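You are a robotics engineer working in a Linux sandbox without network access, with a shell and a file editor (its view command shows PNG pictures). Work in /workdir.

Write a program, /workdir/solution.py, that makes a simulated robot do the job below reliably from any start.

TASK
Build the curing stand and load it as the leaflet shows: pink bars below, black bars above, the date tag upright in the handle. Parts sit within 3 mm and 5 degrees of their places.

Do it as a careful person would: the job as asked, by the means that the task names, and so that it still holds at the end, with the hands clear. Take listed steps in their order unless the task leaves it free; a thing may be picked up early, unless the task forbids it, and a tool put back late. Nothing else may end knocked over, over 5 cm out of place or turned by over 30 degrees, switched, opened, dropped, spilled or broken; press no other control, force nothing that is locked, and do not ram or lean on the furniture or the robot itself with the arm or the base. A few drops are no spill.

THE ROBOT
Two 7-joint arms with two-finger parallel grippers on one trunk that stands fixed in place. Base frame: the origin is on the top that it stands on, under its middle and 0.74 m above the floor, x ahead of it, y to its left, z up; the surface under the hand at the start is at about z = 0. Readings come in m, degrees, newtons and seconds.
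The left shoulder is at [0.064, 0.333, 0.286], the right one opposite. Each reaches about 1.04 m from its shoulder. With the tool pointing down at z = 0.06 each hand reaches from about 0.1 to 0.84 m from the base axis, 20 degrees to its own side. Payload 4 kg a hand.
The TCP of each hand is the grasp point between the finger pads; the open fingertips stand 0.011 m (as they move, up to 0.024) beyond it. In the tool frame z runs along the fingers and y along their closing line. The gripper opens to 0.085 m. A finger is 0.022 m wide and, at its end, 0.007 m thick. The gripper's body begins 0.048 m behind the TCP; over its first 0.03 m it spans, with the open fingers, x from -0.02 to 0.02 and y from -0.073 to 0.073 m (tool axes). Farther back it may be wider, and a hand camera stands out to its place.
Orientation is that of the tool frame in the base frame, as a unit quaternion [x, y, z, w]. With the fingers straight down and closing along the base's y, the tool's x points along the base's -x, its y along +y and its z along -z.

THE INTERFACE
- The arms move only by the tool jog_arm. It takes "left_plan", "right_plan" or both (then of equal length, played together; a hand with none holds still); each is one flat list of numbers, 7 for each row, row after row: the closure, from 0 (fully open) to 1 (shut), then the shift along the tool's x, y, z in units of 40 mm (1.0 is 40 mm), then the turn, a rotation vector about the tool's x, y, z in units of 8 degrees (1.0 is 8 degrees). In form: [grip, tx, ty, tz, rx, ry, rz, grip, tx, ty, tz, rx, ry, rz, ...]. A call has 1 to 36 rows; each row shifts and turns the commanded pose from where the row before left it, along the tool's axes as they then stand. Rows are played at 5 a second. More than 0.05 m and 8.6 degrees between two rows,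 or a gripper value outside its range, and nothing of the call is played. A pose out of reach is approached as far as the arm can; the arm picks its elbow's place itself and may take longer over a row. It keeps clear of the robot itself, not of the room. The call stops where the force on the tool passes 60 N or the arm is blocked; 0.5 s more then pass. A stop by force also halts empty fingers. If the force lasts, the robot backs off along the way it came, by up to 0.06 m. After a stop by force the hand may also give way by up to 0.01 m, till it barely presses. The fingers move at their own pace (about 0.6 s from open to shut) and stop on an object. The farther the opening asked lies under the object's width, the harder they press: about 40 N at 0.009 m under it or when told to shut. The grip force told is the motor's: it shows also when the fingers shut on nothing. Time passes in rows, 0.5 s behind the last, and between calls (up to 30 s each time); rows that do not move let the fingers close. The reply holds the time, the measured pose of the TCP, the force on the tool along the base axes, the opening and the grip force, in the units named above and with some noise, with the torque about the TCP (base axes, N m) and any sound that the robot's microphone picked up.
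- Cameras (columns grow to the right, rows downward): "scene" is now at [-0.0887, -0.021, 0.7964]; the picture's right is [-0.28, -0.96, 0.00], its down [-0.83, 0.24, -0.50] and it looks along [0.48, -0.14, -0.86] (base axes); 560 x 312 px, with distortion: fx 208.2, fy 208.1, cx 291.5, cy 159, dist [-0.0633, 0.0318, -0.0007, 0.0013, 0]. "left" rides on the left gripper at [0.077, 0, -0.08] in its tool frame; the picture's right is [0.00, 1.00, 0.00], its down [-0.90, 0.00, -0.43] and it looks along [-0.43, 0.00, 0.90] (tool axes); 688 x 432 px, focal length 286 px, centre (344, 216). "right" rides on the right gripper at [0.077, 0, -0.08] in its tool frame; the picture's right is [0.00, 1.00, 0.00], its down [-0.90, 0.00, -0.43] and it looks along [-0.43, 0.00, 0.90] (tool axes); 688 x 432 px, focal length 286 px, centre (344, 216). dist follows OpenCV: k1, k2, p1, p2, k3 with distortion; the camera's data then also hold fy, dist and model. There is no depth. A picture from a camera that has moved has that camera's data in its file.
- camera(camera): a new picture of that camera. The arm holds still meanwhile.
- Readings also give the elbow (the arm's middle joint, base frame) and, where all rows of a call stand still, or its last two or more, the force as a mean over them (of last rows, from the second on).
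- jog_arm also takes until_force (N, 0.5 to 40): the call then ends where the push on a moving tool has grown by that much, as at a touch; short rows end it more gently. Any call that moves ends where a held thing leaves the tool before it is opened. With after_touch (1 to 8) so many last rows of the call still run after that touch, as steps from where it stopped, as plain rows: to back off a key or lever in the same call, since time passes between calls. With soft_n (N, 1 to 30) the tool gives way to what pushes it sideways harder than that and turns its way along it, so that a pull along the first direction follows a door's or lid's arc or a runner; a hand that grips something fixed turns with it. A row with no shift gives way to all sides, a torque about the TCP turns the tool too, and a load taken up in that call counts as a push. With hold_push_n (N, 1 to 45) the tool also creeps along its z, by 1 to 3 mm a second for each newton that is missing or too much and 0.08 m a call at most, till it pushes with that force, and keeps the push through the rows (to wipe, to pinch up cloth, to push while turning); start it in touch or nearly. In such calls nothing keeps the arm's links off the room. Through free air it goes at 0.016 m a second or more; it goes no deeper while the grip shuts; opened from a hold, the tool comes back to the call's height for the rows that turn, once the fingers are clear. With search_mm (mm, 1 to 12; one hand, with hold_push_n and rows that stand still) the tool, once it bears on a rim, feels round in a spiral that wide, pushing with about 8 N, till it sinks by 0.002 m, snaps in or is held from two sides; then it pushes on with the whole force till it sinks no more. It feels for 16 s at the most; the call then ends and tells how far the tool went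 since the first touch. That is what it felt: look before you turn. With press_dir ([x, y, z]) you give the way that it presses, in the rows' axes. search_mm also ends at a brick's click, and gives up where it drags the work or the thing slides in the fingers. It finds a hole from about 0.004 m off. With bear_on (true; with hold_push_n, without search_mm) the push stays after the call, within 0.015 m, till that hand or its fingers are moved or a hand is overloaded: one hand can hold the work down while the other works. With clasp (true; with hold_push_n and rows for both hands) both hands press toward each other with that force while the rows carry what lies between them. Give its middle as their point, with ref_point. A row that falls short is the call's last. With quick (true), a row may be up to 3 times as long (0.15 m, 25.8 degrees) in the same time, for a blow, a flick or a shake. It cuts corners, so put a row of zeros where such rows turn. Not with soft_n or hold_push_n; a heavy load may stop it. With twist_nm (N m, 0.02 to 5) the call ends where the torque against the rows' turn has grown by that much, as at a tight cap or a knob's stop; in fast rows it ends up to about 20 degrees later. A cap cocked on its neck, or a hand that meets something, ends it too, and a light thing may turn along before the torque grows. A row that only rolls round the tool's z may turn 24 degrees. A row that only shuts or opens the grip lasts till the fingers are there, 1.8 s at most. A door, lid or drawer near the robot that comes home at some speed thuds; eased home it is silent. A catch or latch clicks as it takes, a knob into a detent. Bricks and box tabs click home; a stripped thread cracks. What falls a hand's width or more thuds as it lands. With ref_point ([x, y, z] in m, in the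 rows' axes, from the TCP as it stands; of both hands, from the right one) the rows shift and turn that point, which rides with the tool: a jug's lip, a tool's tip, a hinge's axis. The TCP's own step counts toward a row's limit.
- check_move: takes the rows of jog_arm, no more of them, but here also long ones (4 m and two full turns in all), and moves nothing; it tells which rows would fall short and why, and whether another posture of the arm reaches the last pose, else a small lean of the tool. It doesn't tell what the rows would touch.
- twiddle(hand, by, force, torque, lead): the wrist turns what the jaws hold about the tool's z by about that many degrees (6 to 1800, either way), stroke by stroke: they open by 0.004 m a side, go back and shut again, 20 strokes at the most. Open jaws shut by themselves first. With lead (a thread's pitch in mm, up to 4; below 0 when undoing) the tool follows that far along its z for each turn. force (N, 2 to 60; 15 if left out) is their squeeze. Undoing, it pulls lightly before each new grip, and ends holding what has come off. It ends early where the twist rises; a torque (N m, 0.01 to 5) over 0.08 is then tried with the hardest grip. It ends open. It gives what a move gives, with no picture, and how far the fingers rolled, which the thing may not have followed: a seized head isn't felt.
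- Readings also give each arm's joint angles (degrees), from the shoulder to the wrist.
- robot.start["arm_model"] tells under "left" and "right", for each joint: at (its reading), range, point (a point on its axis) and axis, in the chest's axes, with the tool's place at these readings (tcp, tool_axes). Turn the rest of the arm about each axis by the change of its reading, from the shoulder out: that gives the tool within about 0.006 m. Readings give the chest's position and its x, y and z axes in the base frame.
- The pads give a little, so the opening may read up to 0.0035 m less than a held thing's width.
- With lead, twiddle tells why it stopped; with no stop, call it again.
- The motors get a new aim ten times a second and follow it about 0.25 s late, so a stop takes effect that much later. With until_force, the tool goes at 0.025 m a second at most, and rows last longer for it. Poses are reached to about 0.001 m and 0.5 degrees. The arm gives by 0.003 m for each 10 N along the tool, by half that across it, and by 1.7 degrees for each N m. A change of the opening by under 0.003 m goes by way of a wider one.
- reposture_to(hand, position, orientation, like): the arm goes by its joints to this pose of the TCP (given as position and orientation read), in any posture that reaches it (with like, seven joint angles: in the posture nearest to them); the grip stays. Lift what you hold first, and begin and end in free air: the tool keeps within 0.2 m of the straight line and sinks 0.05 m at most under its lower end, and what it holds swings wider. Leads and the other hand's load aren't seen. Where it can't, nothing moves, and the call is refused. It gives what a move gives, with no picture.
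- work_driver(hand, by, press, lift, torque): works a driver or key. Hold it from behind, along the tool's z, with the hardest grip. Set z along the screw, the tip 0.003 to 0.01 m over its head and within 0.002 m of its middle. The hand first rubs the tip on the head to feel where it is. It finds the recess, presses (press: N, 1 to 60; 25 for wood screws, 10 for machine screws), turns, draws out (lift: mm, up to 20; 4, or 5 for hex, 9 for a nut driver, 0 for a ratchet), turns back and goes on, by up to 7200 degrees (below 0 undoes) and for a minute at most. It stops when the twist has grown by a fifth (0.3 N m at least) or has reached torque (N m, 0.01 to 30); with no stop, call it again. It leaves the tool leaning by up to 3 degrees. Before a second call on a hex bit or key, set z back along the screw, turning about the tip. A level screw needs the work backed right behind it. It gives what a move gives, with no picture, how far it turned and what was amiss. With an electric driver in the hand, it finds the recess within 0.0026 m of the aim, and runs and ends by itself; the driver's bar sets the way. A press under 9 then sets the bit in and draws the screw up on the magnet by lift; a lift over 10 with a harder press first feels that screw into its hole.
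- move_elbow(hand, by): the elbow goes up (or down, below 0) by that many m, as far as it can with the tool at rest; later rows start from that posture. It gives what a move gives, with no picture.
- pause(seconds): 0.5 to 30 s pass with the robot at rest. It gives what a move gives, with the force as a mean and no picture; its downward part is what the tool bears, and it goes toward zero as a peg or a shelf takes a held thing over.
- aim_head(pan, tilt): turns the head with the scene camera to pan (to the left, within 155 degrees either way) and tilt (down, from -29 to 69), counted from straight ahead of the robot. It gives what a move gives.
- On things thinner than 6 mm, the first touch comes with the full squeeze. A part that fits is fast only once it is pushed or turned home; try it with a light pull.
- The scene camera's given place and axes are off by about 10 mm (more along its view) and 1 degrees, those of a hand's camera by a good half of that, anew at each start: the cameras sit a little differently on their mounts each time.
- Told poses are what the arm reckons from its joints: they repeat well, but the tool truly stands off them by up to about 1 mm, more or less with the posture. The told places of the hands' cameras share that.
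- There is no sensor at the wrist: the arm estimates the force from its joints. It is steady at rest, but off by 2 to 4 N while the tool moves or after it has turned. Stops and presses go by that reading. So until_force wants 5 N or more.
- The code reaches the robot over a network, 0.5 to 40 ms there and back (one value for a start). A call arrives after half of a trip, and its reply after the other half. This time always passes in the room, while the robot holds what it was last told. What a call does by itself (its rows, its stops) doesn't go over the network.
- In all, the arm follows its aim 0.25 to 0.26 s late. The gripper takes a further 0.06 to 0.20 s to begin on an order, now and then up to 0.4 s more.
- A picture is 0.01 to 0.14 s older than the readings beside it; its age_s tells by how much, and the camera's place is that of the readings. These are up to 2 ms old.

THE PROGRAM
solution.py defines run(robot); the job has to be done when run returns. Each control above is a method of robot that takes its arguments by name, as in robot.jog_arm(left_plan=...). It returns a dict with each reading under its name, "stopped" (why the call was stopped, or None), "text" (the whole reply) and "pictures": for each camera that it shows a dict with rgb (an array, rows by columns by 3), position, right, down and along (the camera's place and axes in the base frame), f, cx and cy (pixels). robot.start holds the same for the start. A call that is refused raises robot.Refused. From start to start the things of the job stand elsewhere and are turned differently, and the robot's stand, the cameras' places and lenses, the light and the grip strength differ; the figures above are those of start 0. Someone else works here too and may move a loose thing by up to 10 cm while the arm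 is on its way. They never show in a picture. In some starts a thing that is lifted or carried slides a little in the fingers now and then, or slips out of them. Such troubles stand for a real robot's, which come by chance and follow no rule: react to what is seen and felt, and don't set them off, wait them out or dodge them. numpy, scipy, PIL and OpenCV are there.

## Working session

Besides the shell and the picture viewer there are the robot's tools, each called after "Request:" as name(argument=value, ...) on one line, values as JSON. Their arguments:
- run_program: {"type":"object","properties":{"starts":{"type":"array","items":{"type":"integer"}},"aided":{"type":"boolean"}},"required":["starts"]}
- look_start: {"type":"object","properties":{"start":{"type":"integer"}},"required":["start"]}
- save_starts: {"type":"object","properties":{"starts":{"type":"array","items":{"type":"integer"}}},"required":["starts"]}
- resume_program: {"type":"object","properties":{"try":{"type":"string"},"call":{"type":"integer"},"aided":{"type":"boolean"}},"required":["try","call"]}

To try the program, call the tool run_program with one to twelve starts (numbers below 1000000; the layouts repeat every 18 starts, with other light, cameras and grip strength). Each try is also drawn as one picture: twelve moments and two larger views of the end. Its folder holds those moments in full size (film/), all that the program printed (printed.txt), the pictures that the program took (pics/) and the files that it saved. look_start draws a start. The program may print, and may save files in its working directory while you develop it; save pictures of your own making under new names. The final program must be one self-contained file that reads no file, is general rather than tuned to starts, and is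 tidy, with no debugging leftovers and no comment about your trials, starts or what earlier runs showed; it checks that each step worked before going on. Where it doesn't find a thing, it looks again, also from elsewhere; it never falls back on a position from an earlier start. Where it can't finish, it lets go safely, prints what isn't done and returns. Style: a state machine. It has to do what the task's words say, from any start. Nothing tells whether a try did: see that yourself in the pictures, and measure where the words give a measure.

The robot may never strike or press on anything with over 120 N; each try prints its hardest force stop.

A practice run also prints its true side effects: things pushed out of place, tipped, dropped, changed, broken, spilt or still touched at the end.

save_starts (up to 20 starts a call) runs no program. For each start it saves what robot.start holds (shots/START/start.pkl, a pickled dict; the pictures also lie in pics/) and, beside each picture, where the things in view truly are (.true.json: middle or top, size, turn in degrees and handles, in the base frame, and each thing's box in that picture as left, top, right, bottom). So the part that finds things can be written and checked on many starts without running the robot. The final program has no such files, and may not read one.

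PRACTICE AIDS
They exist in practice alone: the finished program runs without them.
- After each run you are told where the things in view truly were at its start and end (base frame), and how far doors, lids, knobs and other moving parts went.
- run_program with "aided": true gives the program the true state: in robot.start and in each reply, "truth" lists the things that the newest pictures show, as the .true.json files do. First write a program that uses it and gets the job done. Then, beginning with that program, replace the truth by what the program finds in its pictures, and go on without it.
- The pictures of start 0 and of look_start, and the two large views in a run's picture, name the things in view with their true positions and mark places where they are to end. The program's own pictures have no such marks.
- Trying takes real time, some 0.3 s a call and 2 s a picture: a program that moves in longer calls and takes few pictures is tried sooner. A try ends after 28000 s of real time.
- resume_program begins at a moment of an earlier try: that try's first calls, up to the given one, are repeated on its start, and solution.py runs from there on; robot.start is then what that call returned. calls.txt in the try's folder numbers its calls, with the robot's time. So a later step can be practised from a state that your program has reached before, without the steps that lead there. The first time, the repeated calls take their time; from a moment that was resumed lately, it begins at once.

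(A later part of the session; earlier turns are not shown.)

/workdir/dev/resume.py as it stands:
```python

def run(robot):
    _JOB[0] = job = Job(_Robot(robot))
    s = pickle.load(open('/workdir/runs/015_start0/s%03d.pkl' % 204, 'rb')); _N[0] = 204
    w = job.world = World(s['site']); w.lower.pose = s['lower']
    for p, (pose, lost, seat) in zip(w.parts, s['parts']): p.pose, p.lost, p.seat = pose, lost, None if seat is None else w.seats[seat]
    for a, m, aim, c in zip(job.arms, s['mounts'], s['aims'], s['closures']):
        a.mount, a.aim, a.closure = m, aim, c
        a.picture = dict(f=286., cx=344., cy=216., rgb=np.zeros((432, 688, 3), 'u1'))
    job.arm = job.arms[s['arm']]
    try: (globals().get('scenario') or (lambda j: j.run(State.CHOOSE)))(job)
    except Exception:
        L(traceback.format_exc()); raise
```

```bash
cd /workdir && cat src/06_arm.py src/07_plan.py
```

```text
# ------------------------------------------------------------------------------- the arms

PARKING, HEADROOM = 60 * DEG, 0.016


class Relief:
    """A height map of everything that a hand has to stay out of."""

    CELL, LOW, SHAPE = 0.002, np.array([-0.3, -1.0]), (650, 1000)
    MARGINS = (0.002, 0.004, 0.006, 0.010, 0.016)

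    def __init__(self, solids):
        self.grown = {0: np.zeros(self.SHAPE, np.float32)}
        for corners in sorted(solids, key=lambda corners: corners[:, 2].max()):
            cells = np.round((corners[:, :2] - self.LOW) / self.CELL)[:, ::-1].astype(np.int32)
            cv2.fillConvexPoly(self.grown[0], cv2.convexHull(cells), float(corners[:, 2].max()))

    def height(self, points, margin=0.0):
        """The greatest height within `margin` of each point."""
        cells = round(margin / self.CELL)
        if cells not in self.grown:
            disc = cv2.getStructuringElement(cv2.MORPH_ELLIPSE, (2 * cells + 1,) * 2)
            self.grown[cells] = cv2.dilate(self.grown[0], disc)
        return View.read(self.grown[cells], ((points[..., :2] - self.LOW) / self.CELL)[..., ::-1])

    def distance(self, points, level):
        """How far each point is from the nearest thing that stands higher than `level`."""
        cells = cv2.distanceTransform((self.grown[0] < level).astype(np.uint8), cv2.DIST_L2, 5)
        return self.CELL * View.read(cells, ((points[..., :2] - self.LOW) / self.CELL)[..., ::-1])

    def clear(self, points, margin, above=0.001):
        return (points[..., 2] - self.height(points, margin)).min(-1) >= above

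    def rise(self, points, margin):
        """How far each set of points has to go up to travel safely."""
        return np.maximum((self.height(points, margin) - points[..., 2]).max(-1) + HEADROOM, 0.0)

    def room(self, points):
        """The widest of the margins that each set of points keeps."""
        room, keeps = np.zeros(len(points)), np.ones(len(points), bool)
        for margin in self.MARGINS:
            keeps[keeps] = self.clear(points[keeps], margin)
            room[keeps] = margin
        return room


class Arm:
    """One arm with its gripper and camera."""

    def __init__(self, robot, side, readings):
        self.robot, self.side, self.readings = robot, side, readings
        self.outward = 1 if side == "left" else -1
        model = robot.start["arm_model"][side]
        base, shoulder, _, elbow, _, wrist, _ = np.array(model["point"]) + readings["chest position"]
        self.shoulder = np.r_[base[:2], shoulder[2]]
        tcp = np.add(model["tcp"], readings["chest position"])
        self.links = norm(elbow - shoulder), norm(wrist - elbow), norm(tcp - wrist)
        self.aim = self.tool()
        self.closure = 0.0
        self.mount, self.picture = CAMERA_MOUNT, None

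    def sense(self, name):
        return np.array(self.readings[f"{self.side}_{name}"], float)

    def tool(self):
        return make_pose(Rotation.from_quat(self.sense("orientation")).as_matrix(), self.sense("position"))

    def width(self):
        return float(self.sense("grip_width"))

    def look(self):
        picture = self.picture = self.robot.camera(camera=self.side)["pictures"][self.side]
        tool = make_pose((camera_pose(picture) @ inv(CAMERA_MOUNT))[:3, :3], self.sense("position"))
        return View(picture, tool @ self.mount, tool, self.width())

    # kinematics, with the elbow up

    def posture(self, tools):
        """Joint angles for tool poses, each counted about its link's forward axis."""
        upper, fore, hand = self.links
        wrist = tools[..., :3, 3] - hand * tools[..., :3, 2] - self.shoulder
        azimuth = np.arctan2(wrist[..., 1], wrist[..., 0])
        bend = np.arccos(np.clip(((wrist ** 2).sum(-1) - upper ** 2 - fore ** 2) / (2 * upper * fore), -1, 1))
        lean = (np.arctan2(norm(wrist[..., :2], axis=-1), wrist[..., 2])
                - np.arctan2(fore * np.sin(bend), upper + fore * np.cos(bend)))
        forearm = Rotation.from_euler("ZY", np.stack([azimuth, lean + bend], -1)).as_matrix()
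        rest = np.swapaxes(forearm, -1, -2) @ tools[..., :3, :3] @ np.diag([-1.0, -1.0, 1.0])
        return np.stack([azimuth, lean, 0 * lean, bend, np.arctan2(rest[..., 1, 2], rest[..., 0, 2]),
                         np.arccos(np.clip(rest[..., 2, 2], -1, 1)),
                         np.arctan2(rest[..., 2, 1], -rest[..., 2, 0])], -1)

    def slack(self, tools):
        """How far the joints stay from where they get into trouble; below 0 is out of reach."""
        azimuth, lean, _, bend, swing, pitch, roll = np.moveaxis(self.posture(tools), -1, 0) / DEG
        return DEG * np.min([125 - np.abs(azimuth), 95 - lean, bend - 18, 143.5 - bend, 125 - np.abs(swing),
                             pitch - 14, 114 - pitch, 150 - np.abs(roll)], 0)

    def forearm_points(self, tools):
        """Points along the underside of the forearm."""
        azimuth, lean = np.moveaxis(self.posture(tools)[..., :2], -1, 0)
        elbow = self.shoulder + self.links[0] * np.stack(
            [np.sin(lean) * np.cos(azimuth), np.sin(lean) * np.sin(azimuth), np.cos(lean)], -1)
        wrist = tools[..., :3, 3] - self.links[2] * tools[..., :3, 2]
        return wrist[..., None, :] + np.linspace(0, 1, 12)[:, None] * (elbow - wrist)[..., None, :] - 0.06 * UP

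    def polar(self, tool):
        """A tool pose as azimuth, radius and height about the shoulder, tilt and roll."""
        x, y = tool[:2, 3] - self.shoulder[:2]
        azimuth = np.arctan2(y, x)
        local = turn(z=-azimuth) @ tool
        axis = np.cross(-UP, local[:3, 2])
        tilt = unit(axis) * np.arctan2(norm(axis), -local[2, 2])
        return np.array([azimuth, np.hypot(x, y), tool[2, 3], *tilt[:2], heading(turn(*-tilt) @ local)])

    def from_polar(self, azimuth, radius, height, tilt_x, tilt_y, roll):
        return (shift(*self.shoulder[:2]) @ turn(z=azimuth) @ shift(radius, 0, height)
                @ turn(tilt_x, tilt_y) @ turn(z=roll) @ TOOL_DOWN)

    def route(self, start, goal, relief, points, margin):
        """The lowest row of tool poses over the relief from above the start to above the goal; or None."""
        first, last = self.polar(start), self.polar(goal)
        change = np.abs(last - first)
        count = int(max(change[0] * max(first[1], last[1]) / 0.02, change[1] / 0.02,
                        (change[0] + norm(change[3:])) / (5 * DEG))) + 2
        shares = np.linspace(0, 1, count)
        ramps = 0.02 * np.maximum(np.abs(np.subtract.outer(range(count), range(count))) - 1, 0)
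        routes = []
        for pull in (0.0, 0.06, -0.06, 0.12, -0.12, 0.2):
            knots = first + shares[:, None] * (last - first)
            knots[:, 1] -= pull * np.sin(np.pi * shares) * min(1.0, 2 * change[0])
            tools = np.array([self.from_polar(*knot) for knot in knots])
            needs = (knots[:, 2] + relief.rise(place(tools, points), margin) - ramps).max(1)
            heights = np.minimum(np.maximum.accumulate(needs), np.maximum.accumulate(needs[::-1])[::-1])
            for extra in (0.0, 0.05, 0.1):
                tools[:, 2, 3] = heights + extra
                if (heights.max() + extra < 0.5 and self.slack(tools).min() > -2 * DEG
                        and relief.clear(self.forearm_points(tools), 0.05).all()):
                    routes.append((heights.mean() + extra + 0.3 * abs(pull), list(tools)))
                    break
        return min(routes, key=lambda route: route[0])[1] if routes else None

    # motion

    def rows(self, legs, stride=0.04):
        """Rows of jog_arm along lists of poses, none longer than `stride`, with a halt after each."""
        rows, previous = [], self.aim
        for leg in legs:
            knots = [previous, *leg]
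            costs = [max(np.divide(gap(a, b), (stride, 8 * DEG))) + 1e-9 for a, b in zip(knots, knots[1:])]
            marks = np.r_[0, np.cumsum(costs)]
            for mark in np.linspace(0, marks[-1], int(marks[-1]) + 2)[1:] if marks[-1] > 1e-4 else ():
                k = min(np.searchsorted(marks, mark), len(costs)) - 1
                pose = nudge(knots[k], min((mark - marks[k]) / costs[k], 1.0) * step_between(knots[k], knots[k + 1]))
                step = step_between(np.eye(4), inv(previous) @ pose)
                rows.append([self.closure, *step[:3] / 0.04, *step[3:] / (8 * DEG)])
                previous = pose
            rows += self.still(1)
        return rows

    def jog(self, rows, **options):
        """Play rows; returns why they were stopped, or None."""
        for first in range(0, len(rows), 36):
            batch = rows[first:first + 36]
            reply = self.robot.jog_arm(**{f"{self.side}_plan": [float(v) for v in np.ravel(batch)]}, **options)
            self.readings.update(reply)
            if reply["stopped"]:
                self.aim = self.tool()
                return reply["stopped"]
            for row in np.array(batch):
                self.aim = self.aim @ shift(*0.04 * row[1:4]) @ turn(*8 * DEG * row[4:])
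        return None

    def still(self, count=2):
        return [[self.closure, 0, 0, 0, 0, 0, 0]] * count

    def follow(self, *legs, stride=0.04):
        """Move along lists of poses through free air and make sure of having arrived."""
        goal = legs[-1][-1]
        for _ in range(3):
            stopped = self.jog(self.rows(legs, stride) + self.still(1))
            if stopped:
                raise Setback(f"the {self.side} arm was stopped: {stopped}")
            distance, angle = gap(self.tool(), goal)
            if distance < 0.003 and angle < 1.2 * DEG:
                return
            self.aim, legs = self.tool(), [[goal]]
        raise Setback(f"the {self.side} arm fell short by {1000 * distance:.0f} mm, {angle / DEG:.0f} degrees")

    def trimmed(self, goal):
        """The aim that brings the tool to a goal nearby, if it stays off its aim as it is now."""
        return goal @ inv(self.tool()) @ self.aim

    def lower(self, goal, stride, force):
        """Go down to a goal until the tool is pushed back; returns why it stopped, or None.

        The arm ignores steps under a millimetre, so the sideways trim goes with the first step down.
        """
        end = self.trimmed(goal)
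        first = shift(z=max(self.aim[2, 3] - 0.002 - end[2, 3], 0.0)) @ end
        return self.jog(self.rows([[first, end]], stride), until_force=force)

    def set_opening(self, opening):
        self.closure = float(np.clip(1 - opening / FULL_OPENING, 0, 1))
        self.jog(self.still(3))

    def reposture(self, tool):
        """Go to a tool pose by the joints, and end with the elbow up."""
        like = self.posture(tool) / DEG * np.array([-1, 1, 1, 1, 1, 1, 1])
        like[::2] *= self.outward
        self.readings.update(self.robot.reposture_to(
            hand=self.side, position=tool[:3, 3].tolist(),
            orientation=Rotation.from_matrix(tool[:3, :3]).as_quat().tolist(), like=like.tolist()))
        self.aim = self.tool()

    def raise_elbow(self):
        """Undo the sideways drift of the elbow that comes with turning the hand."""
        _, lean, swivel = self.sense("joint angles")[:3]
        if abs(swivel) > 35 and lean > 12:
            self.readings.update(self.robot.move_elbow(hand=self.side, by=0.2))

    def home(self):
        return self.from_polar(PARKING * self.outward, 0.42, 0.33, 0, 0, 0)

    def parked_solids(self):
        """The space that the arm takes up at home."""
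        return carry(shift(*self.shoulder[:2]) @ turn(z=PARKING * self.outward),
                     np.array([box((-0.06, -0.06, 0), (0.4, 0.06, 1.0)), box((0.33, -0.09, 0), (0.53, 0.09, 1.0))]))


# ------------------------------------------------------------------------------- planning

@dataclass(eq=False)
class Move:
    """One arm takes a part at `start` with a grasp and puts it into a seat."""
    cost: float
    arm: Arm
    grasp: Grasp
    start: np.ndarray
    seat: Seat = None


def tight_opening(grasp):
    return round(min(grasp.width + 0.008, FULL_OPENING), 4)


def awkwardness(arm, tools, grasp, relief, doubt=1.0):
    """For each tool pose, a cost for little room and strained joints; infinite if it won't do."""
    slack = np.minimum(arm.slack(tools), arm.slack(shift(z=0.08) @ tools))
    costs = np.where((slack > 0) & (tools[:, 2, 2] < 0.02), 1.5 * np.exp(-np.abs(slack) / (5 * DEG)), np.inf)
    fine = np.isfinite(costs)
    if fine.any():
        tools, opening = tools[fine], tight_opening(grasp)
        room = relief.room(hand_in_place(tools, opening))
        room *= relief.clear(place(tools, skin(finger_solids(grasp.width)[0], 0.02)), 0, 0.0005)
        room *= relief.clear(arm.forearm_points(tools), 0.05)
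        costs[fine] += np.where(room > 0, doubt * np.interp(room, relief.MARGINS, (4, 1.4, 0.6, 0.2, 0)), np.inf)
        costs[fine] += 7 * np.maximum(norm(tools[:, :2, 3] - arm.shoulder[:2], axis=1) - 0.52, 0)
    return costs


class Planner:
    """Chooses arm, grasp and seat for one part, by way of a spot to regrasp it if need be."""

    def __init__(self, world, arms, part, failures):
        self.world, self.arms, self.part, self.shape, self.failures = world, arms, part, part.shape, failures
        self.solids = world.solids([part])
        self.reliefs = {arm: Relief(self.solids + other.parked_solids()) for arm, other in zip(arms, arms[::-1])}

    def picks(self, pose):
        """The ways to take the part at a pose, one for each arm and grasp, cheapest first."""
        if self.shape is POST and abs(pose[2, 2]) < 0.95:
            level = unit(np.cross(UP, pose[:3, 2]))
            pose = make_pose(np.c_[np.cross(level, pose[:3, 2]), level, pose[:3, 2]], pose[:3, 3])
        starts, moves = pose @ np.array(self.shape.symmetries), []
        for arm, grasp in product(self.arms, self.shape.grasps):
            tools = starts @ grasp.tool
            costs = awkwardness(arm, tools, grasp, self.reliefs[arm]) + 10 * np.abs(tools[:, 2, 1]) ** 2
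            if np.isfinite(costs.min()):
                cost = costs.min() + grasp.cost + 1.5 * self.failures[self.part, arm, grasp]
                moves.append(Move(cost, arm, grasp, starts[costs.argmin()]))
        return sorted(moves, key=lambda move: move.cost)

    def deliveries(self, picks, seats, blind=0.0):
        """For each seat that can be reached, the cheapest move to it; cheapest first."""
        goals = np.array([seat.pose for seat in seats])
        costs, chosen = np.full(len(seats), np.inf), [None] * len(seats)
        for pick in picks:
            tools = goals @ pick.grasp.tool
            totals = pick.cost + awkwardness(pick.arm, tools, pick.grasp, self.reliefs[pick.arm], 0.15 if seats[0].depth else 1)
            for k in np.nonzero(totals < costs)[0]:
                total = totals[k] + (blind and blind * self.blindness(tools[k], seats[k]))
                if total < costs[k]:
                    costs[k], chosen[k] = total, Move(total, pick.arm, pick.grasp, pick.start, seats[k])
        return sorted(filter(None, chosen), key=lambda move: move.cost)

    def blindness(self, tool, seat):
        """The share of the part that other things hide from the camera just before it goes in."""
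        raised = shift(z=seat.depth + 0.008)
        eye = (raised @ tool @ CAMERA_MOUNT)[:3, 3]
        return hidden(eye, place(raised @ seat.pose, self.shape.points[::5]), self.solids).mean()

    def variants(self, seats):
        """The seats that nothing lies on, in every way round that keeps the part's top up."""
        relief = Relief(self.solids)
        return [Seat(seat.shape, seat.host, seat.offset @ symmetry, seat.depth) for seat in seats
                if relief.clear(place(shift(z=seat.depth + 0.003) @ seat.pose, self.shape.points), 0)
                for symmetry in self.shape.symmetries if symmetry[2, 2] > 0]

    def spots(self, rest):
        """Seats on open, even ground, for the part in one of its resting poses."""
        world, relief = self.world, Relief(self.solids)
        local = grid(span(-0.32, 0.08, 0.02), span(-0.52, 0.52, 0.02))
        off_edge = (np.abs(local - BOARD_MIDDLE) - BOARD_HALF).max(1)
        radius = norm(place(rest, self.shape.points)[:, :2], axis=1).max()
        points = place(world.site, np.c_[local, BOARD_TOP * (off_edge < 0)])
        room = relief.distance(points, BOARD_TOP + 0.002) - radius
        reach = np.min([np.abs(norm(points[:, :2] - arm.shoulder[:2], axis=1) - 0.42) for arm in self.arms], 0)
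        merit = np.where((np.abs(off_edge) > radius) & (room > 0.012), np.minimum(room, 0.07) - 0.25 * reach, -np.inf)
        seats = []
        for _ in range(10):
            if np.isfinite(merit.max()):
                point = points[merit.argmax()]
                merit[norm(points - point, axis=1) < 0.09] = -np.inf
                seats += [Seat(self.shape, world.lower, inv(world.lower.pose) @ shift(*point) @ turn(z=yaw) @ rest, 0.0)
                          for yaw in np.arange(12) * np.pi / 6]
        return seats

    def plan(self, pose, seats, stages=0):
        """The first move on the way to one of the seats, with so many regrasps; or None."""
        picks = self.picks(pose)
        if stages == 0:
            picks = [pick for pick in picks if pick.grasp.lean < self.shape.steepest]
            moves = self.deliveries(picks[:24], seats, blind=3.0) if seats else []
            return moves[0] if moves else None
        moves = []
        for stations in self.stations(upright=stages == 1):
            moves += self.deliveries(picks, stations) if stations else []
        tried = Counter()
        for move in sorted(moves, key=lambda move: move.cost):
            attitude = tuple(np.round(move.seat.pose[:3, :3], 1).ravel())
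            tried[attitude] += 1
            if tried[attitude] <= 2 and self.plan(move.seat.pose, seats, stages - 1):
                return move
        return None

    def stations(self, upright):
        """Groups of places where the part can be let go of and taken anew."""
        racks = self.variants([rack for rack in self.world.racks if rack.shape is self.shape])
        first, last = self.shape.rests[0][2][0], self.shape.rests[-1][2][0]
        if upright:
            return [racks if self.shape in (POST, TAG) else self.spots(first)]
        return [self.spots(last), self.spots(last @ turn(z=np.pi))]
```

```bash
cd /workdir && cat src/08_job.py; cat dev/log.py dev/brief.sh dev/mkresume.sh dev/build.sh
```

```text
# ------------------------------------------------------------------------------- the job

class State(Enum):
    PREPARE = auto()
    SURVEY = auto()
    SEARCH = auto()
    CHOOSE = auto()
    APPROACH = auto()
    GRASP = auto()
    CARRY = auto()
    ALIGN = auto()
    INSERT = auto()
    RELEASE = auto()
    CHECK = auto()
    RECOVER = auto()
    REROUTE = auto()
    FINISH = auto()
    DONE = auto()


# Camera stations of the left arm in the site frame: x, y, z and heading; the right arm mirrors them.
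OVERVIEWS = ((-0.06, 0.52, 0.36, 45), (0.07, 0.38, 0.36, 0), (-0.02, 0.30, 0.36, -90), (-0.12, 0.20, 0.36, 0))
CLOSE_UPS = ((-0.01, 0.0, 0.20, 0), (-0.03, 0.01, 0.20, -90), (-0.03, 0.04, 0.20, 70))
IN_HAND = (0.004, 0.0004, 0.004, 0.008, 0.07, 0.008)
DECK_PLAY = (0.0015, 0.0015, 0.001, 0.004, 0.004, 0.008)
SQUEEZE = 0.011
# Where to feel for an opening that a part has missed, along and across the fingers.
FEELERS = ((0, 0), (0, 0), (0.0016, 0), (-0.0016, 0), (0, 0.0012), (0, -0.0012), (0.0032, 0), (-0.0032, 0))
MOST_SETBACKS, MOST_SEARCHES = 30, 6


class Job:
    """The state machine.  Each state is a method that returns the next state."""

    def __init__(self, robot):
        self.robot, self.readings = robot, dict(robot.start)
        self.arms = [Arm(robot, side, self.readings) for side in ("left", "right")]
        self.arm = self.world = self.part = self.move = self.held = self.goal = None
        self.failures = Counter()
        self.setbacks = self.searches = self.misses = self.reroutes = 0

    def run(self, state=State.PREPARE):
        while state is not State.DONE:
            try:
                state = getattr(self, state.name.lower())()
            except (Setback, self.robot.Refused) as setback:
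                print(f"{state.name.lower()}: {setback}")
                self.setbacks += 1
                if state is State.FINISH:
                    return
                state = State.RECOVER if self.setbacks < MOST_SETBACKS else State.FINISH

    # moving about

    def airspace(self):
        """What the working hand travels above; a blanket covers parts that may have been moved."""
        other = self.arms[self.arm is self.arms[0]]
        blanket = box((TABLE_X[0], TABLE_Y[0], 0), (TABLE_X[1], TABLE_Y[1], 0.15 if self.world.lost() else 0.095))
        solids = self.world.solids([self.part] if self.held is not None else [])
        return Relief(solids + other.parked_solids() + [place(self.world.site, blanket)])

    def load(self):
        """Points on the hand and on what it holds, in the tool frame; an empty hand may open and shut."""
        if self.held is None:
            return np.vstack([hand_points(FULL_OPENING), hand_points(0.012)[hand_points(0.012)[:, 2] > -0.02]])
        return np.vstack([hand_points(self.move.grasp.width), place(self.held, self.part.shape.points)])

    def above(self, tool, relief, margin=0.016):
        """The lowest pose at or straight above a tool pose that is clear of the relief."""
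        return shift(z=relief.rise(place(tool, self.load()), margin)) @ tool

    def travel(self, goal):
        """Go straight up, across to above the goal, and down as far as the air is surely free."""
        arm, relief = self.arm, self.airspace()
        for margin in (0.016, 0.008, 0.002):
            across = arm.route(arm.aim, goal, relief, self.load(), margin)
            if across:
                arm.follow(across[:1], across[1:], [self.above(goal, relief, margin)])
                arm.raise_elbow()
                self.mind_grip()
                return
        raise Setback(f"the {arm.side} arm finds no way")

    def use(self, arm):
        """Park the working arm unless it is this one."""
        if self.arm not in (None, arm):
            self.travel(self.arm.home())
        self.arm = arm

    def gripping(self):
        width = self.move.grasp.width
        return abs(self.arm.width() - width) < min(0.005, 0.6 * width)

    def mind_grip(self):
        if self.held is not None and not self.gripping():
            raise Setback(f"the {self.part.shape.name} has slipped out of the fingers")

    # looking

    def look_from(self, stations):
        views = []
        for x, y, z, yaw in stations:
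            side = self.arm.outward
            self.travel(self.world.site @ shift(x, side * y, z) @ turn(z=side * yaw * DEG) @ TOOL_DOWN)
            views.append(self.arm.look())
        return views

    def look_at(self, tool, pose):
        """A picture of the part at a pose, with open fingers, from above and behind a grasp."""
        arm, relief, solids = self.arm, self.airspace(), self.world.screens(self.part)

        def merit(station):
            view = View(arm.picture, station @ arm.mount, station)
            return (min(visible_share(self.part.shape, pose, view, solids), 0.8) - 2 * norm(station[:3, 3] - tool[:3, 3])
                    - (arm.slack(station) < 0))

        self.travel(max((self.above(shift(z=0.045) @ tool @ shift(z=-back), relief) for back in (0, 0.04, 0.08, 0.12)),
                        key=merit))
        if arm.closure:
            arm.set_opening(FULL_OPENING)
        return arm.look()

    def measure_host(self, view, pose):
        """Measure the deck of the present seat anew, beside the part at a pose."""
        host = self.move.seat.host
        solids = self.world.screens(host, [self.part]) + carry(pose, self.part.shape.solids)
        found = fit(host.shape, host.pose, DECK_PLAY, [view], solids)
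        if found.support > SURE and found.count > 40:
            host.pose = found.pose

    def measure_held(self, view):
        """Measure how the part sits in the fingers; returns whether it shows well enough."""
        shape, solids = self.part.shape, self.world.screens(self.part)
        found = fit(shape, view.tool @ self.held, IN_HAND, [view], solids, view.tool[:3, :3])
        if found.support < SURE:
            slid = [fit(shape, view.tool @ shift(x, 0, z) @ turn(y=tilt) @ self.held, IN_HAND, [view], solids, view.tool[:3, :3])
                    for x, z, tilt in product((-0.008, 0.008), (-0.002, 0.01), (-0.15, 0, 0.15))]
            found = max([found, *[other for other in slid if other.support > max(SURE, found.support + 0.1)]],
                        key=lambda found: found.support)
        if found.support > DOUBTFUL:
            self.held = inv(view.tool) @ found.pose
        return found.support > DOUBTFUL or found.count < 25

    def sight(self):
        """The tool pose that seats the held part, from one picture of both the part and the deck."""
        view = self.arm.look()
        self.measure_held(view)
        self.measure_host(view, view.tool @ self.held)
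        return self.move.seat.pose @ inv(self.held)

    # states

    def prepare(self):
        for arm in self.arms:
            raised = arm.tool()
            raised[0, 3], raised[2, 3] = min(raised[0, 3], 0.42), max(raised[2, 3], 0.33)
            arm.follow([raised, make_pose(raised[:3, :3], (0.38, 0.36 * arm.outward, 0.38))])
        for arm in self.arms:
            arm.reposture(arm.home())
        for pan, tilt in ((0, 62), (20, 55), (-20, 55)):
            self.robot.aim_head(pan=pan, tilt=tilt)
            picture = self.robot.camera(camera="scene")["pictures"]["scene"]
            score, site = find_site(View(picture, camera_pose(picture)))
            if score > 0.7:
                self.world = World(site)
                return State.SURVEY
        raise Setback("the board with the lower deck is not in sight")

    def survey(self):
        views = []
        for arm in self.arms:
            self.use(arm)
            seen = self.look_from(OVERVIEWS + CLOSE_UPS)
            arm.mount, site = calibrate(seen[len(OVERVIEWS):] + seen[:len(OVERVIEWS)], self.world.site)
            views += [view.remounted(arm.mount) for view in seen]
            self.world = World(site, views)
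        self.world.locate(views)
        return State.CHOOSE

    def search(self):
        world = self.world
        self.searches += 1
        spot = world.lost()[0].pose[:3, 3]
        views = []
        for arm in sorted(self.arms, key=lambda arm: norm(arm.shoulder - spot)):
            if world.lost():
                self.use(arm)
                seen = self.look_from(OVERVIEWS)
                world.refresh(seen, world.known())
                views += seen
                world.locate(views)
        return State.CHOOSE

    def choose(self):
        world, self.move = self.world, None
        if not world.empty_seats():
            return State.FINISH
        shape = world.empty_seats()[0].shape
        seats = [seat for seat in world.empty_seats() if seat.shape is shape]
        loose = [part for part in world.known() if part.shape is shape and not part.seat]
        if world.lost() and self.searches < (2 if loose else MOST_SEARCHES):
            return State.SEARCH
        planners = [Planner(world, self.arms, part, self.failures) for part in loose]
        for stages in range(3):
            plans = [(planner.plan(planner.part.pose, planner.variants(seats), stages), planner.part) for planner in planners]
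            plans = [(move, part) for move, part in plans if move]
            if plans:
                self.move, self.part = min(plans, key=lambda plan: plan[0].cost + 0.7 * (plan[0].arm is not self.arm))
                return State.APPROACH
        print(f"found no way to take a {shape.name}")
        return State.FINISH

    def approach(self):
        world, part, move = self.world, self.part, self.move
        self.use(move.arm)
        view = self.look_at(move.start @ move.grasp.tool, move.start)
        found = measure(part.shape, [move.start], CLOSE, [view], world.screens(part))
        if found.support < SURE:
            raise Setback(f"the {part.shape.name} is not where it was")
        distance, angle = gap(move.start, found.pose)
        part.pose = move.start = found.pose
        world.refresh([view], [other for other in world.known([part]) if not other.seat])
        if world.lost() and self.searches < 2 or distance > 0.004 or angle > 4 * DEG:
            return State.CHOOSE
        return State.GRASP

    def grasp(self):
        arm, part, move = self.arm, self.part, self.move
        tool, relief = move.start @ move.grasp.tool, Relief(self.world.solids([part]))
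        opening = max((round(min(tight_opening(move.grasp) + extra, FULL_OPENING), 4) for extra in (0, 0.004, 0.008, 0.014)),
                      key=lambda width: min(relief.room(hand_in_place(tool[None], width))[0], 0.006) + 0.3 * width)
        self.travel(tool)
        arm.set_opening(opening)
        tips = place(tool, np.vstack(finger_solids(opening)))[:, 2].min()
        arm.follow([shift(z=max(place(move.start, part.shape.points)[:, 2].max() - tips, 0.0) + 0.008) @ tool], stride=0.02)
        if arm.lower(tool, 0.005, 12):
            raise Setback(f"the fingers met something on their way to the {part.shape.name}")
        arm.set_opening(move.grasp.width - SQUEEZE)
        self.held, part.seat, self.reroutes = inv(move.grasp.tool), None, 0
        if not self.gripping() or not (self.measure_held(arm.look()) or self.failures[part] > 1):
            arm.set_opening(opening)
            raise Setback(f"the fingers did not get hold of the {part.shape.name}")
        arm.follow([shift(z=0.03) @ arm.aim], stride=0.008)
        self.mind_grip()
        return State.CARRY

    def carry(self):
        seat = self.move.seat
        self.travel(shift(z=seat.depth + 0.025) @ seat.pose @ inv(self.held))
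        self.misses = 0
        return State.ALIGN

    def align(self):
        arm, seat = self.arm, self.move.seat
        goal = self.sight()
        if not np.isfinite(awkwardness(arm, goal[None], self.move.grasp, Relief(self.world.solids([self.part])))[0]):
            raise Setback(f"the {self.part.shape.name} has slid too far in the fingers")
        near = shift(z=seat.depth + 0.012) @ goal
        arm.follow([make_pose(near[:3, :3], np.r_[near[:2, 3], arm.aim[2, 3]])], [near], stride=0.02)
        self.mind_grip()
        goal = self.sight()
        along, across = FEELERS[self.misses]
        aside = along * np.cross(goal[:3, 1], UP) + across * goal[:3, 1] + (seat.depth + 0.005) * UP
        arm.follow([arm.trimmed(shift(*aside) @ goal)])
        self.goal = shift(*aside[:2]) @ goal
        return State.INSERT

    def insert(self):
        arm, seat = self.arm, self.move.seat
        arm.lower(shift(z=-0.007) @ self.goal, 0.0025, 14 if seat.depth else 8)
        self.mind_grip()
        if arm.tool()[2, 3] - self.goal[2, 3] < 0.003:
            return State.RELEASE
        arm.follow([shift(z=seat.depth + 0.02) @ self.goal], stride=0.008)
        self.misses += 1
        if self.misses == (len(FEELERS) if seat.depth else 2):
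            raise Setback(f"the {self.part.shape.name} does not go into its place")
        return State.ALIGN

    def release(self):
        arm, part, move = self.arm, self.part, self.move
        arm.set_opening(tight_opening(move.grasp))
        self.held, part.pose = None, move.seat.pose
        arm.follow([shift(z=0.04) @ arm.aim], stride=0.01)
        return State.CHECK

    def check(self):
        world, part = self.world, self.part
        view = self.look_at(part.pose @ self.move.grasp.tool, part.pose)
        self.measure_host(view, part.pose)
        found = measure(part.shape, [self.move.seat.pose], CLOSE, [view], world.screens(part))
        if found.support < SURE:
            raise Setback(f"the {part.shape.name} is not where it was put")
        world.settle(part, found.pose)
        world.refresh([view], world.known([part]))
        self.searches = 0
        return State.CHOOSE

    def recover(self):
        if self.world is None:
            return State.PREPARE
        part, move = self.part, self.move
        if move:
            self.failures.update([part, (part, move.arm, move.grasp)])
            if self.held is not None and self.gripping():
                return State.REROUTE
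            if self.held is not None:
                part.pose = self.arm.tool() @ self.held
            part.lost, part.seat, self.held, self.move, self.searches = True, None, None, None, 0
        self.travel(self.arm.aim)
        self.arm.set_opening(FULL_OPENING)
        return State.CHOOSE

    def reroute(self):
        """Find another place for the part in the hand: a seat at first, then somewhere to take it anew."""
        world, part, move = self.world, self.part, self.move
        self.reroutes += 1
        planner = Planner(world, self.arms, part, self.failures)
        pick = Move(0.0, move.arm, Grasp(inv(self.held), move.grasp.width, move.grasp.lean, 0.0), move.start)
        groups = [*planner.stations(upright=True), *planner.stations(upright=False)]
        if self.reroutes == 1 and part.shape is world.empty_seats()[0].shape:
            groups.insert(0, planner.variants([seat for seat in world.empty_seats() if seat.shape is part.shape]))
        for seats in groups if self.reroutes < 4 else ():
            seats = [seat for seat in seats if self.reroutes == 1 or gap(seat.pose, move.seat.pose)[0] > 0.03]
            moves = planner.deliveries([pick], seats) if seats else []
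            if moves:
                self.move = moves[0]
                return State.CARRY
        self.put_down()
        raise Setback(f"had to put the {part.shape.name} down")

    def put_down(self):
        """Lower the held part onto open ground, or else where the hand is, and let go of it."""
        arm, part = self.arm, self.part
        spots = Planner(self.world, self.arms, part, self.failures).spots(part.shape.rests[-1][2][0])[::12]
        for spot in sorted(spots, key=lambda spot: norm(spot.pose[:3, 3] - arm.aim[:3, 3])):
            goal = shift(*(spot.pose - arm.aim @ self.held)[:2, 3]) @ arm.aim
            if arm.route(arm.aim, goal, self.airspace(), self.load(), 0.016):
                self.travel(goal)
                break
        arm.lower(shift(z=-0.005 - place(arm.aim, self.load())[:, 2].min()) @ arm.aim, 0.004, 8)
        arm.set_opening(tight_opening(self.move.grasp))

    def finish(self):
        if self.held is not None and self.gripping():
            self.put_down()
        self.held = None
        missing = Counter(seat.shape.name for seat in self.world.empty_seats()) if self.world else {}
        print("not in place: " + ", ".join(f"{count} x {name}" for name, count in missing.items()) if missing else "done")
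        if self.arm:
            self.travel(self.arm.home())
        return State.DONE


def run(robot):
    Job(robot).run()


# ---- dev logging
import pickle, time, traceback, os
np.set_printoptions(precision=2, suppress=True, linewidth=200)
_LOG = open('log.txt', 'w'); _N = [0, 0]; _JOB = [None]
def L(*a):
    print(*a, file=_LOG, flush=True)
def _mm(step): return np.r_[1000 * step[:3], step[3:] / DEG]
class _Robot:
    def __init__(s, r): s._r = r; s.start = r.start; s.Refused = r.Refused
    def __getattr__(s, n):
        f = getattr(s._r, n)
        def g(**k):
            r = f(**k); _N[0] += 1
            sd = 'left' if 'left_plan' in k or k.get('hand') == 'left' else 'right'
            if n != 'camera':
                o = {a: b for a, b in k.items() if not a.endswith('plan') and a not in ('position', 'orientation', 'like', 'hand')}
                L('   #%d %.0fs %s %s rows=%d %s p=%s F=%s w=%.1f g=%.0f J=%s%s' % (_N[0], r['t'], n, sd[0], len(k.get(sd + '_plan', [])) // 7, o or '', 1000 * np.array(r[sd + '_position']), np.round(r[sd + '_wrist_force']), 1000 * r[sd + '_grip_width'], r[sd + '_grip_force'], np.round(r[sd + '_joint angles']).astype(int), ' STOP ' + str(r['stopped'])[:100] if r['stopped'] else ''))
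                known = ('stopped in', 'right joints allow', 'left joints allow', 't:', 'left_', 'right_', 'chest', 'head ', 'pictures')
                extra = [l for l in r['text'].splitlines() if not l.startswith(known)]
                if extra: L('      text', extra)
            return r
        return g
def _snap(job):
    w = job.world
    if w is None: return None
    return dict(site=w.site, lower=w.lower.pose, parts=[(p.pose, p.lost, w.seats.index(p.seat) if p.seat else None) for p in w.parts],
                part=w.parts.index(job.part) if job.part in w.parts else None, held=job.held, mounts=[a.mount for a in job.arms],
                aims=[a.aim for a in job.arms], closures=[a.closure for a in job.arms], arm=job.arms.index(job.arm) if job.arm else None)
_look = Arm.look
def _lk(self):
    v = _look(self); _N[1] += 1
    pic = {k: x for k, x in v.picture.items() if k != 'rgb'}
    pickle.dump((self.side, pic, v.pose, v.tool, v.opening, _snap(_JOB[0])), open('v%03d.pkl' % _N[0], 'wb'))
    v.num = _N[0]; L('   #%d look' % _N[0], self.side)
    return v
Arm.look = _lk
_fit = fit
def fit(shape, guess, spread, views, solids=(), axes=np.eye(3), **k):
    f = _fit(shape, guess, spread, views, solids, axes, **k)
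    if len(views) == 1 and not k:
        st = step_between(guess, f.pose); st = np.r_[st[:3] @ axes, st[3:] @ axes]
        L('      fit', shape.name, 's=%.2f n=%d' % (f.support, f.count), 'd', _mm(st), 'sig', _mm(f.sigma), 'at', 1000 * f.pose[:3, 3])
    return f
def _wrap(name):
    f = getattr(Job, name)
    def g(self):
        t0 = time.process_time(); L('%s (#%d)' % (name.upper(), _N[0]))
        pickle.dump(_snap(self), open('s%03d.pkl' % _N[0], 'wb')) if name == 'choose' else None
        try: r = f(self)
        except Exception as e:
            L('  !!', repr(e)); raise
        if name == 'choose' and r is State.APPROACH:
            m = self.move; L('  ->', self.part.shape.name, self.world.parts.index(self.part), m.arm.side, 'cost %.1f lean %.0f width %.0f depth %.0f' % (m.cost, m.grasp.lean / DEG, 1000 * m.grasp.width, 1000 * m.seat.depth), 'from', 1000 * m.start[:3, 3], 'to', 1000 * m.seat.pose[:3, 3], 'cpu %.1f' % (time.process_time() - t0))
        if name in ('survey', 'search', 'inspect'):
            L('  lost', [p.shape.name for p in self.world.lost()], 'cpu %.1f' % (time.process_time() - t0))
        if name == 'check': L('  seat', bool(self.part.seat), 'lost', self.part.lost)
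        if name == 'insert': L('  left', _mm(step_between(self.move.seat.pose, self.arm.tool() @ self.held)) if r is State.RELEASE else 'MISS')
        if name == 'check' and self.world.lost(): L('  lost', [p.shape.name for p in self.world.lost()])
        return r
    setattr(Job, name, g)
for _s in State:
    if _s is not State.DONE: _wrap(_s.name.lower())
def run(robot):
    _JOB[0] = job = Job(_Robot(robot))
    try: job.run()
    except Exception:
        L(traceback.format_exc()); raise
#!/bin/bash
# short account of a run
grep -E "^  (->|!!|left|lost)|^(SEARCH|FINISH)|seat False|Error|File " $1/log.txt | cut -c1-170
#!/bin/bash
# usage: mkresume.sh RUN CALL [hook]; builds a solution that restores the state saved at a CHOOSE
cd /workdir
cat > dev/resume.py <<EOT

def run(robot):
    _JOB[0] = job = Job(_Robot(robot))
    s = pickle.load(open('/workdir/runs/$1/s%03d.pkl' % $2, 'rb')); _N[0] = $2
    w = job.world = World(s['site']); w.lower.pose = s['lower']
    for p, (pose, lost, seat) in zip(w.parts, s['parts']): p.pose, p.lost, p.seat = pose, lost, None if seat is None else w.seats[seat]
    for a, m, aim, c in zip(job.arms, s['mounts'], s['aims'], s['closures']):
        a.mount, a.aim, a.closure = m, aim, c
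        a.picture = dict(f=286., cx=344., cy=216., rgb=np.zeros((432, 688, 3), 'u1'))
    job.arm = job.arms[s['arm']]
    try: (globals().get('scenario') or (lambda j: j.run(State.CHOOSE)))(job)
    except Exception:
        L(traceback.format_exc()); raise
EOT
dev/build.sh log resume $3
#!/bin/bash
cd /workdir
cat src/*.py > solution.py
for f in "$@"; do cat dev/$f.py >> solution.py; done
python3 -m py_compile solution.py
```

```bash
cd /workdir && cat dev/off.py; ls runs | tail -20; ls runs/017_start1 | head -30
```

```text
import glob,pickle,json,time,sys
exec(''.join(open(f).read() for f in sorted(glob.glob('/workdir/src/*.py'))))
np.set_printoptions(precision=2,suppress=True,linewidth=200)
LOGS={int(f.split('start')[1].split('/')[0]):f for f in glob.glob('/workdir/runs/00[67]_start*/log.pkl')}
def truth(s): return json.load(open(f'/workdir/shots/{s%18}/pics/000_scene.true.json'))['things']
def mkview(side,r,p,mount=CAMERA_MOUNT):
    tool=make_pose((camera_pose(p)@inv(CAMERA_MOUNT))[:3,:3],r[side+'_position'])
    return View(p,tool@mount,tool,r[side+'_grip_width'])
def draw(im,view,shape,pose,solids=(),col=(0,255,255),sc=1):
    px,n,_=trace(shape,pose,np.eye(3),view,solids)
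    for q in px: cv2.circle(im,tuple(np.round(((q+0.5)*sc-0.5)*8).astype(int)),6,col,-1,cv2.LINE_AA,3)
def bgr(view,sc=1,gamma=1):
    im=np.array(view.picture['rgb'])[...,::-1].copy()
    if gamma!=1: im=(255*(im/255.)**gamma).astype('u1')
    return cv2.resize(im,None,fx=sc,fy=sc,interpolation=cv2.INTER_CUBIC) if sc!=1 else im
def sheet(ims,cols,fn='/workdir/pics/m.png'):
    H=max(i.shape[0] for i in ims);W=max(i.shape[1] for i in ims)
    ims=[np.pad(i,((0,H-i.shape[0]+2),(0,W-i.shape[1]+2),(0,0))) for i in ims]
    ims+=[ims[0]*0]*(-len(ims)%cols)
    cv2.imwrite(fn,np.vstack([np.hstack(ims[i:i+cols]) for i in range(0,len(ims),cols)]))
def load(s):
    site,L=pickle.load(open(LOGS[s],'rb'))
    V=[];fr=[]
    for side in ('left','right'):
        E=sorted([e for e in L if e[0]==side],key=lambda e:e[1])
        vs=[mkview(side,r,p) for sd,t,r,p in E]
        mount,frame=calibrate(vs,site);fr.append(frame)
        for (sd,t,r,p) in E:
            v=mkview(side,r,p,mount);v.tag=sd[0]+t;V.append(v)
    return fr,V
def wire(im,view,c,col=(0,255,255),sc=1):
    q=(view.project(c)+0.5)*sc-0.5
    for i in range(8):
        for k in (1,2,4):
            if not i&k: cv2.line(im,tuple(np.round(q[i]*8).astype(int)),tuple(np.round(q[i|k]*8).astype(int)),col,1,cv2.LINE_AA,3)
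from types import SimpleNamespace as NS
def fake_arms(s=0):
    st=pickle.load(open(f'/workdir/shots/{s%18}/start.pkl','rb'))
    return [Arm(NS(start=st),sd,dict(st)) for sd in ('left','right')]
from PIL import Image
def run_views(d):
    """number -> (png, pkl) of a logged run"""
    d=glob.glob('/workdir/runs/'+d+'*')[0]
    vs=sorted(glob.glob(d+'/v*.pkl'),key=lambda f:int(f.split('/v')[-1][:-4]))
    ps=sorted([f for f in glob.glob(d+'/pics/*.png') if 'scene' not in f and not f.split('/')[-1].startswith('000')],key=lambda f:int(f.split('/')[-1].split('_')[0]))
    ps=ps[-len(vs):] if len(ps)>len(vs) else ps
    assert len(vs)==len(ps),(len(vs),len(ps))
    return {int(v.split('/v')[-1][:-4]):(p,v) for v,p in zip(vs,ps)}
def mkworld(s):
    w=World(s['site']);w.lower.pose=s['lower']
    for p,(pose,lost,seat) in zip(w.parts,s['parts']): p.pose,p.lost,p.seat=pose,lost,None if seat is None else w.seats[seat]
    return w
def lv(d,n):
    p,v=run_views(d)[n];side,pic,pose,tool,op,s=pickle.load(open(v,'rb'))
    pic['rgb']=np.array(Image.open(p).convert('RGB'))
    view=View(pic,pose,tool,op);view.side=side
    return view,s
def crop(im,c,h,w=None):
    w=w or h;c=np.array(c).astype(int);im=np.pad(im,((h,h),(w,w),(0,0)));c=np.clip(c,0,[im.shape[1]-2*w,im.shape[0]-2*h])
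    return im[c[1]:c[1]+2*h,c[0]:c[0]+2*w]
def fake_job(s,start=0):
    st=pickle.load(open(f'/workdir/shots/{start%18}/start.pkl','rb'))
    j=Job(NS(start=st,Refused=KeyError));j.world=mkworld(s)
    for a,m,aim,c in zip(j.arms,s['mounts'],s['aims'],s['closures']):
        a.mount,a.aim,a.closure=m,aim,c;a.picture=dict(f=286.,cx=344.,cy=216.,rgb=np.zeros((432,688,3),'u1'))
    j.arm=j.arms[s['arm']];return j
def state(d,n): return pickle.load(open(glob.glob('/workdir/runs/'+d+'*')[0]+'/s%03d.pkl'%n,'rb'))
007_start11
007_start15
007_start16
007_start2
007_start3
007_start7
007_start8
008_start7
009_start7
010_start7
011_start3
012_start0
013_start0
014_start0
015_start0
016_start0
017_start1
017_start10
017_start3
017_start7
calls.txt
film
film.png
log.txt
pics
printed.txt
s040.pkl
s061.pkl
s081.pkl
s101.pkl
s122.pkl
s124.pkl
s132.pkl
s134.pkl
s142.pkl
s163.pkl
s186.pkl
s206.pkl
s226.pkl
s234.pkl
s256.pkl
s276.pkl
s299.pkl
s320.pkl
s322.pkl
s332.pkl
s354.pkl
s356.pkl
s366.pkl
s370.pkl
```

```bash
cd /workdir && dev/brief.sh runs/017_start1
```

```text
  lost [] cpu 10.4
  -> pink bar 12 left cost 0.0 lean 0 width 28 depth 6 from [436.71 175.64  50.65] to [441.54  15.04  68.5 ] cpu 1.6
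  left [-0.25  0.11 -0.31  0.31 -0.13 -0.22]
  -> pink bar 9 left cost 0.3 lean 0 width 28 depth 6 from [169.27 -71.81  41.74] to [442.2  -74.67  68.73] cpu 1.0
  left [-0.26  0.01 -0.52  0.06 -0.05  0.23]
  -> pink bar 3 left cost 0.7 lean 0 width 28 depth 6 from [403.43 434.66  41.16] to [442.09  65.44  68.54] cpu 0.6
  left [ 0.01 -1.05 -0.53  0.12 -0.2  -0.01]
  -> pink bar 6 right cost 2.4 lean 90 width 75 depth 0 from [ 577.24 -330.56   14.09] to [ 522.12 -529.88   14.  ] cpu 1.1
  left [ 1.06 -0.02 -0.23  0.28  0.32  0.22]
  seat False lost False
  -> pink bar 6 right cost 9.3 lean 60 width 75 depth 0 from [ 523.42 -530.22   13.53] to [461.08 450.06  41.5 ] cpu 0.5
  !! Setback('the right arm finds no way')
SEARCH (#124)
  lost [] cpu 1.7
  -> pink bar 6 right cost 8.2 lean 60 width 75 depth 0 from [ 524.08 -530.09   13.21] to [461.08 450.06  41.5 ] cpu 0.5
  !! Setback('the right arm finds no way')
SEARCH (#134)
  lost [] cpu 1.7
  -> pink bar 6 right cost 9.9 lean 75 width 75 depth 0 from [ 523.99 -529.89   13.88] to [461.08 450.06  41.5 ] cpu 0.5
  left [ 0.52  1.15 -1.29  0.46  0.02  0.04]
  seat False lost False
  -> pink bar 6 left cost 0.7 lean 0 width 28 depth 6 from [461.36 451.1   40.42] to [ 441.87 -124.68   69.22] cpu 0.3
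  left [-0.07 -0.33 -0.55  0.05 -0.12 -0.3 ]
  -> post 5 left cost 0.1 lean 0 width 18 depth 16 from [321.75 185.24  77.47] to [485.05 105.28  83.35] cpu 1.3
  left [ 0.1  -0.42 -0.44 -0.22 -0.17  0.  ]
  -> post 2 left cost 0.2 lean 0 width 18 depth 16 from [321.69 250.28  77.31] to [399.41 105.46  83.4 ] cpu 1.1
  left [ 0.14 -0.51 -0.06 -0.33  0.15 -0.28]
  lost ['upper deck']
SEARCH (#226)
  lost [] cpu 2.2
  -> post 8 right cost 0.2 lean 0 width 18 depth 16 from [ 321.57 -245.15   77.56] to [ 485.49 -164.46   83.35] cpu 0.6
  left [ 0.79 -0.54 -0.65  0.28  0.03  0.28]
  -> post 11 right cost 0.3 lean 0 width 18 depth 16 from [ 322.04 -310.19   77.65] to [ 398.98 -165.15   83.29] cpu 0.3
  left [ 0.02  0.82 -1.07 -0.09 -0.19  0.1 ]
  -> upper deck 0 right cost 0.4 lean 0 width 14 depth 16 from [221.07 223.22  21.5 ] to [441.42 -29.55 145.49] cpu 0.2
  left [ 1.24  0.7   0.61  0.19 -0.09  0.2 ]
  -> black bar 10 right cost 0.7 lean 15 width 28 depth 6 from [ 298.38 -399.09   49.84] to [442.49  15.79 181.56] cpu 1.7
  left [ 0.44  0.14 -1.27 -0.03  0.5  -0.06]
  -> black bar 4 right cost 1.1 lean 30 width 28 depth 6 from [ 161.08 -249.75   41.57] to [442.81 -74.33 181.5 ] cpu 1.1
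SEARCH (#322)
  lost [] cpu 0.7
  -> black bar 7 left cost 0.4 lean 0 width 28 depth 6 from [355.93 304.49  50.16] to [442.81 -74.33 181.5 ] cpu 1.1
  left [ 0.8  -0.87 -0.6   0.02 -0.42  0.33]
  -> black bar 4 left cost 1.1 lean 15 width 28 depth 6 from [ 160.27 -250.69   41.33] to [443.03  66.01 181.32] cpu 0.6
SEARCH (#356)
  lost [] cpu 0.9
  -> black bar 4 left cost 1.1 lean 15 width 28 depth 6 from [ 160.88 -250.47   40.98] to [443.03  66.01 181.32] cpu 0.7
SEARCH (#370)
  lost [] cpu 0.8
  -> black bar 4 left cost 1.1 lean 15 width 28 depth 6 from [ 161.01 -250.21   40.88] to [443.03  66.01 181.32] cpu 0.7
  left [-0.28 -0.3  -1.2  -0.04  0.31  0.18]
  lost ['date tag']
SEARCH (#402)
  lost [] cpu 0.8
  -> black bar 13 left cost 2.8 lean 90 width 75 depth 0 from [578.76 284.39  13.24] to [ 141.69 -130.28   14.  ] cpu 1.4
  !! Setback('the fingers met something on their way to the black bar')
SEARCH (#420)
  lost [] cpu 1.5
  -> black bar 13 left cost 2.5 lean 90 width 75 depth 0 from [596.45 335.35  13.58] to [ 141.69 -130.28   14.  ] cpu 1.6
  left [ 0.08 -0.48  0.15 -0.04 -0.45 -0.06]
  seat False lost False
  -> black bar 13 left cost 4.5 lean 60 width 75 depth 0 from [ 141.95 -131.23   13.8 ] to [ 461.99 -409.94   50.5 ] cpu 0.8
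  left [ 0.63  0.03 -1.02 -0.25  0.08 -0.17]
  seat False lost False
  -> black bar 13 right cost 0.6 lean 0 width 28 depth 6 from [ 462.46 -410.07   49.92] to [ 443.73 -123.93  181.41] cpu 0.4
  left [ 1.43  0.62  1.87 -0.01 -1.05 -0.1 ]
  -> date tag 1 left cost 0.9 lean 0 width 4 depth 16 from [ 249.16 -277.23   36.41] to [442.78 -29.53 192.34] cpu 0.2
  left MISS
  left MISS
  left MISS
  left MISS
  left MISS
  left MISS
  left MISS
  !! Setback('the date tag does not go into its place')
  left [ 0.19 -0.82  2.62 -0.33 -0.68  0.04]
FINISH (#563)
```

```bash
cd /workdir && dev/brief.sh runs/017_start10; echo; dev/brief.sh runs/017_start7 | tail -22
```

```text
  !! Setback('the left arm fell short by 126 mm, 2 degrees')
SEARCH (#25)
  lost ['black bar', 'post', 'pink bar', 'black bar'] cpu 14.3
SEARCH (#44)
  lost ['black bar', 'post', 'pink bar', 'black bar'] cpu 12.7
  -> pink bar 9 left cost 0.0 lean 0 width 28 depth 6 from [252.83 -93.76  50.8 ] to [392.34 -24.87  68.5 ] cpu 1.2
  -> pink bar 9 left cost 0.0 lean 0 width 28 depth 6 from [254.79 -89.78  50.18] to [392.34 -24.87  68.5 ] cpu 1.2
  left [ 0.08 -0.6  -0.14  0.24 -0.22 -0.27]
  lost ['black bar', 'post', 'pink bar', 'black bar']
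SEARCH (#88)
  lost ['post', 'black bar', 'post', 'pink bar', 'black bar'] cpu 13.2
SEARCH (#106)
  lost ['post', 'black bar', 'post', 'pink bar', 'black bar'] cpu 15.1
  -> pink bar 6 left cost 0.0 lean 0 width 28 depth 6 from [529.77 427.03  42.11] to [392.54  64.76  68.72] cpu 0.7
  left [-0.32 -0.85 -0.48  0.06 -0.06  0.22]
  lost ['post', 'black bar', 'post', 'pink bar', 'black bar']
SEARCH (#144)
  lost ['post', 'black bar', 'post', 'pink bar', 'black bar'] cpu 14.2
SEARCH (#162)
  lost ['post', 'black bar', 'post', 'pink bar', 'black bar'] cpu 14.8
  -> pink bar 3 left cost 0.2 lean 0 width 28 depth 6 from [444.26 303.99  50.99] to [392.35 114.92  68.95] cpu 0.3
  left [-0.26 -0.25 -0.75  0.14 -0.12 -0.07]
  lost ['post', 'black bar', 'post', 'pink bar', 'black bar']
SEARCH (#202)
  lost ['post', 'black bar', 'post', 'pink bar', 'black bar'] cpu 16.3
SEARCH (#221)
  lost ['post', 'black bar', 'post', 'pink bar', 'black bar'] cpu 15.5
SEARCH (#239)
  lost ['post', 'black bar', 'post', 'pink bar', 'black bar'] cpu 16.1
SEARCH (#258)
  lost ['post', 'black bar', 'post', 'pink bar', 'black bar'] cpu 15.4
SEARCH (#279)
  lost ['post', 'black bar', 'post', 'pink bar', 'black bar'] cpu 15.8
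SEARCH (#299)
  lost ['post', 'black bar', 'post', 'pink bar', 'black bar'] cpu 17.9
FINISH (#319)

  left MISS
  left MISS
  !! Setback('the date tag does not go into its place')
  left MISS
  left MISS
  left MISS
  left MISS
  left MISS
  left MISS
  left MISS
  !! Setback('the date tag does not go into its place')
  left [ 0.23 -1.26  0.89  0.23  0.04 -0.03]
  seat False lost False
  -> date tag 1 left cost 0.8 lean 0 width 4 depth 16 from [ 249.62 -227.03   37.31] to [443.65  19.27 192.72] cpu 0.2
  left MISS
  left [ 0.05 -0.47 -0.78  0.19 -0.48 -0.17]
  lost ['black bar']
SEARCH (#502)
  lost [] cpu 2.0
  -> black bar 4 right cost 1.1 lean 0 width 75 depth 6 from [445.15 -74.31 184.74] to [443.13 -75.91 181.82] cpu 0.4
  left [ 0.4   0.76 -1.62 -0.14 -0.13 -0.33]
FINISH (#532)
```

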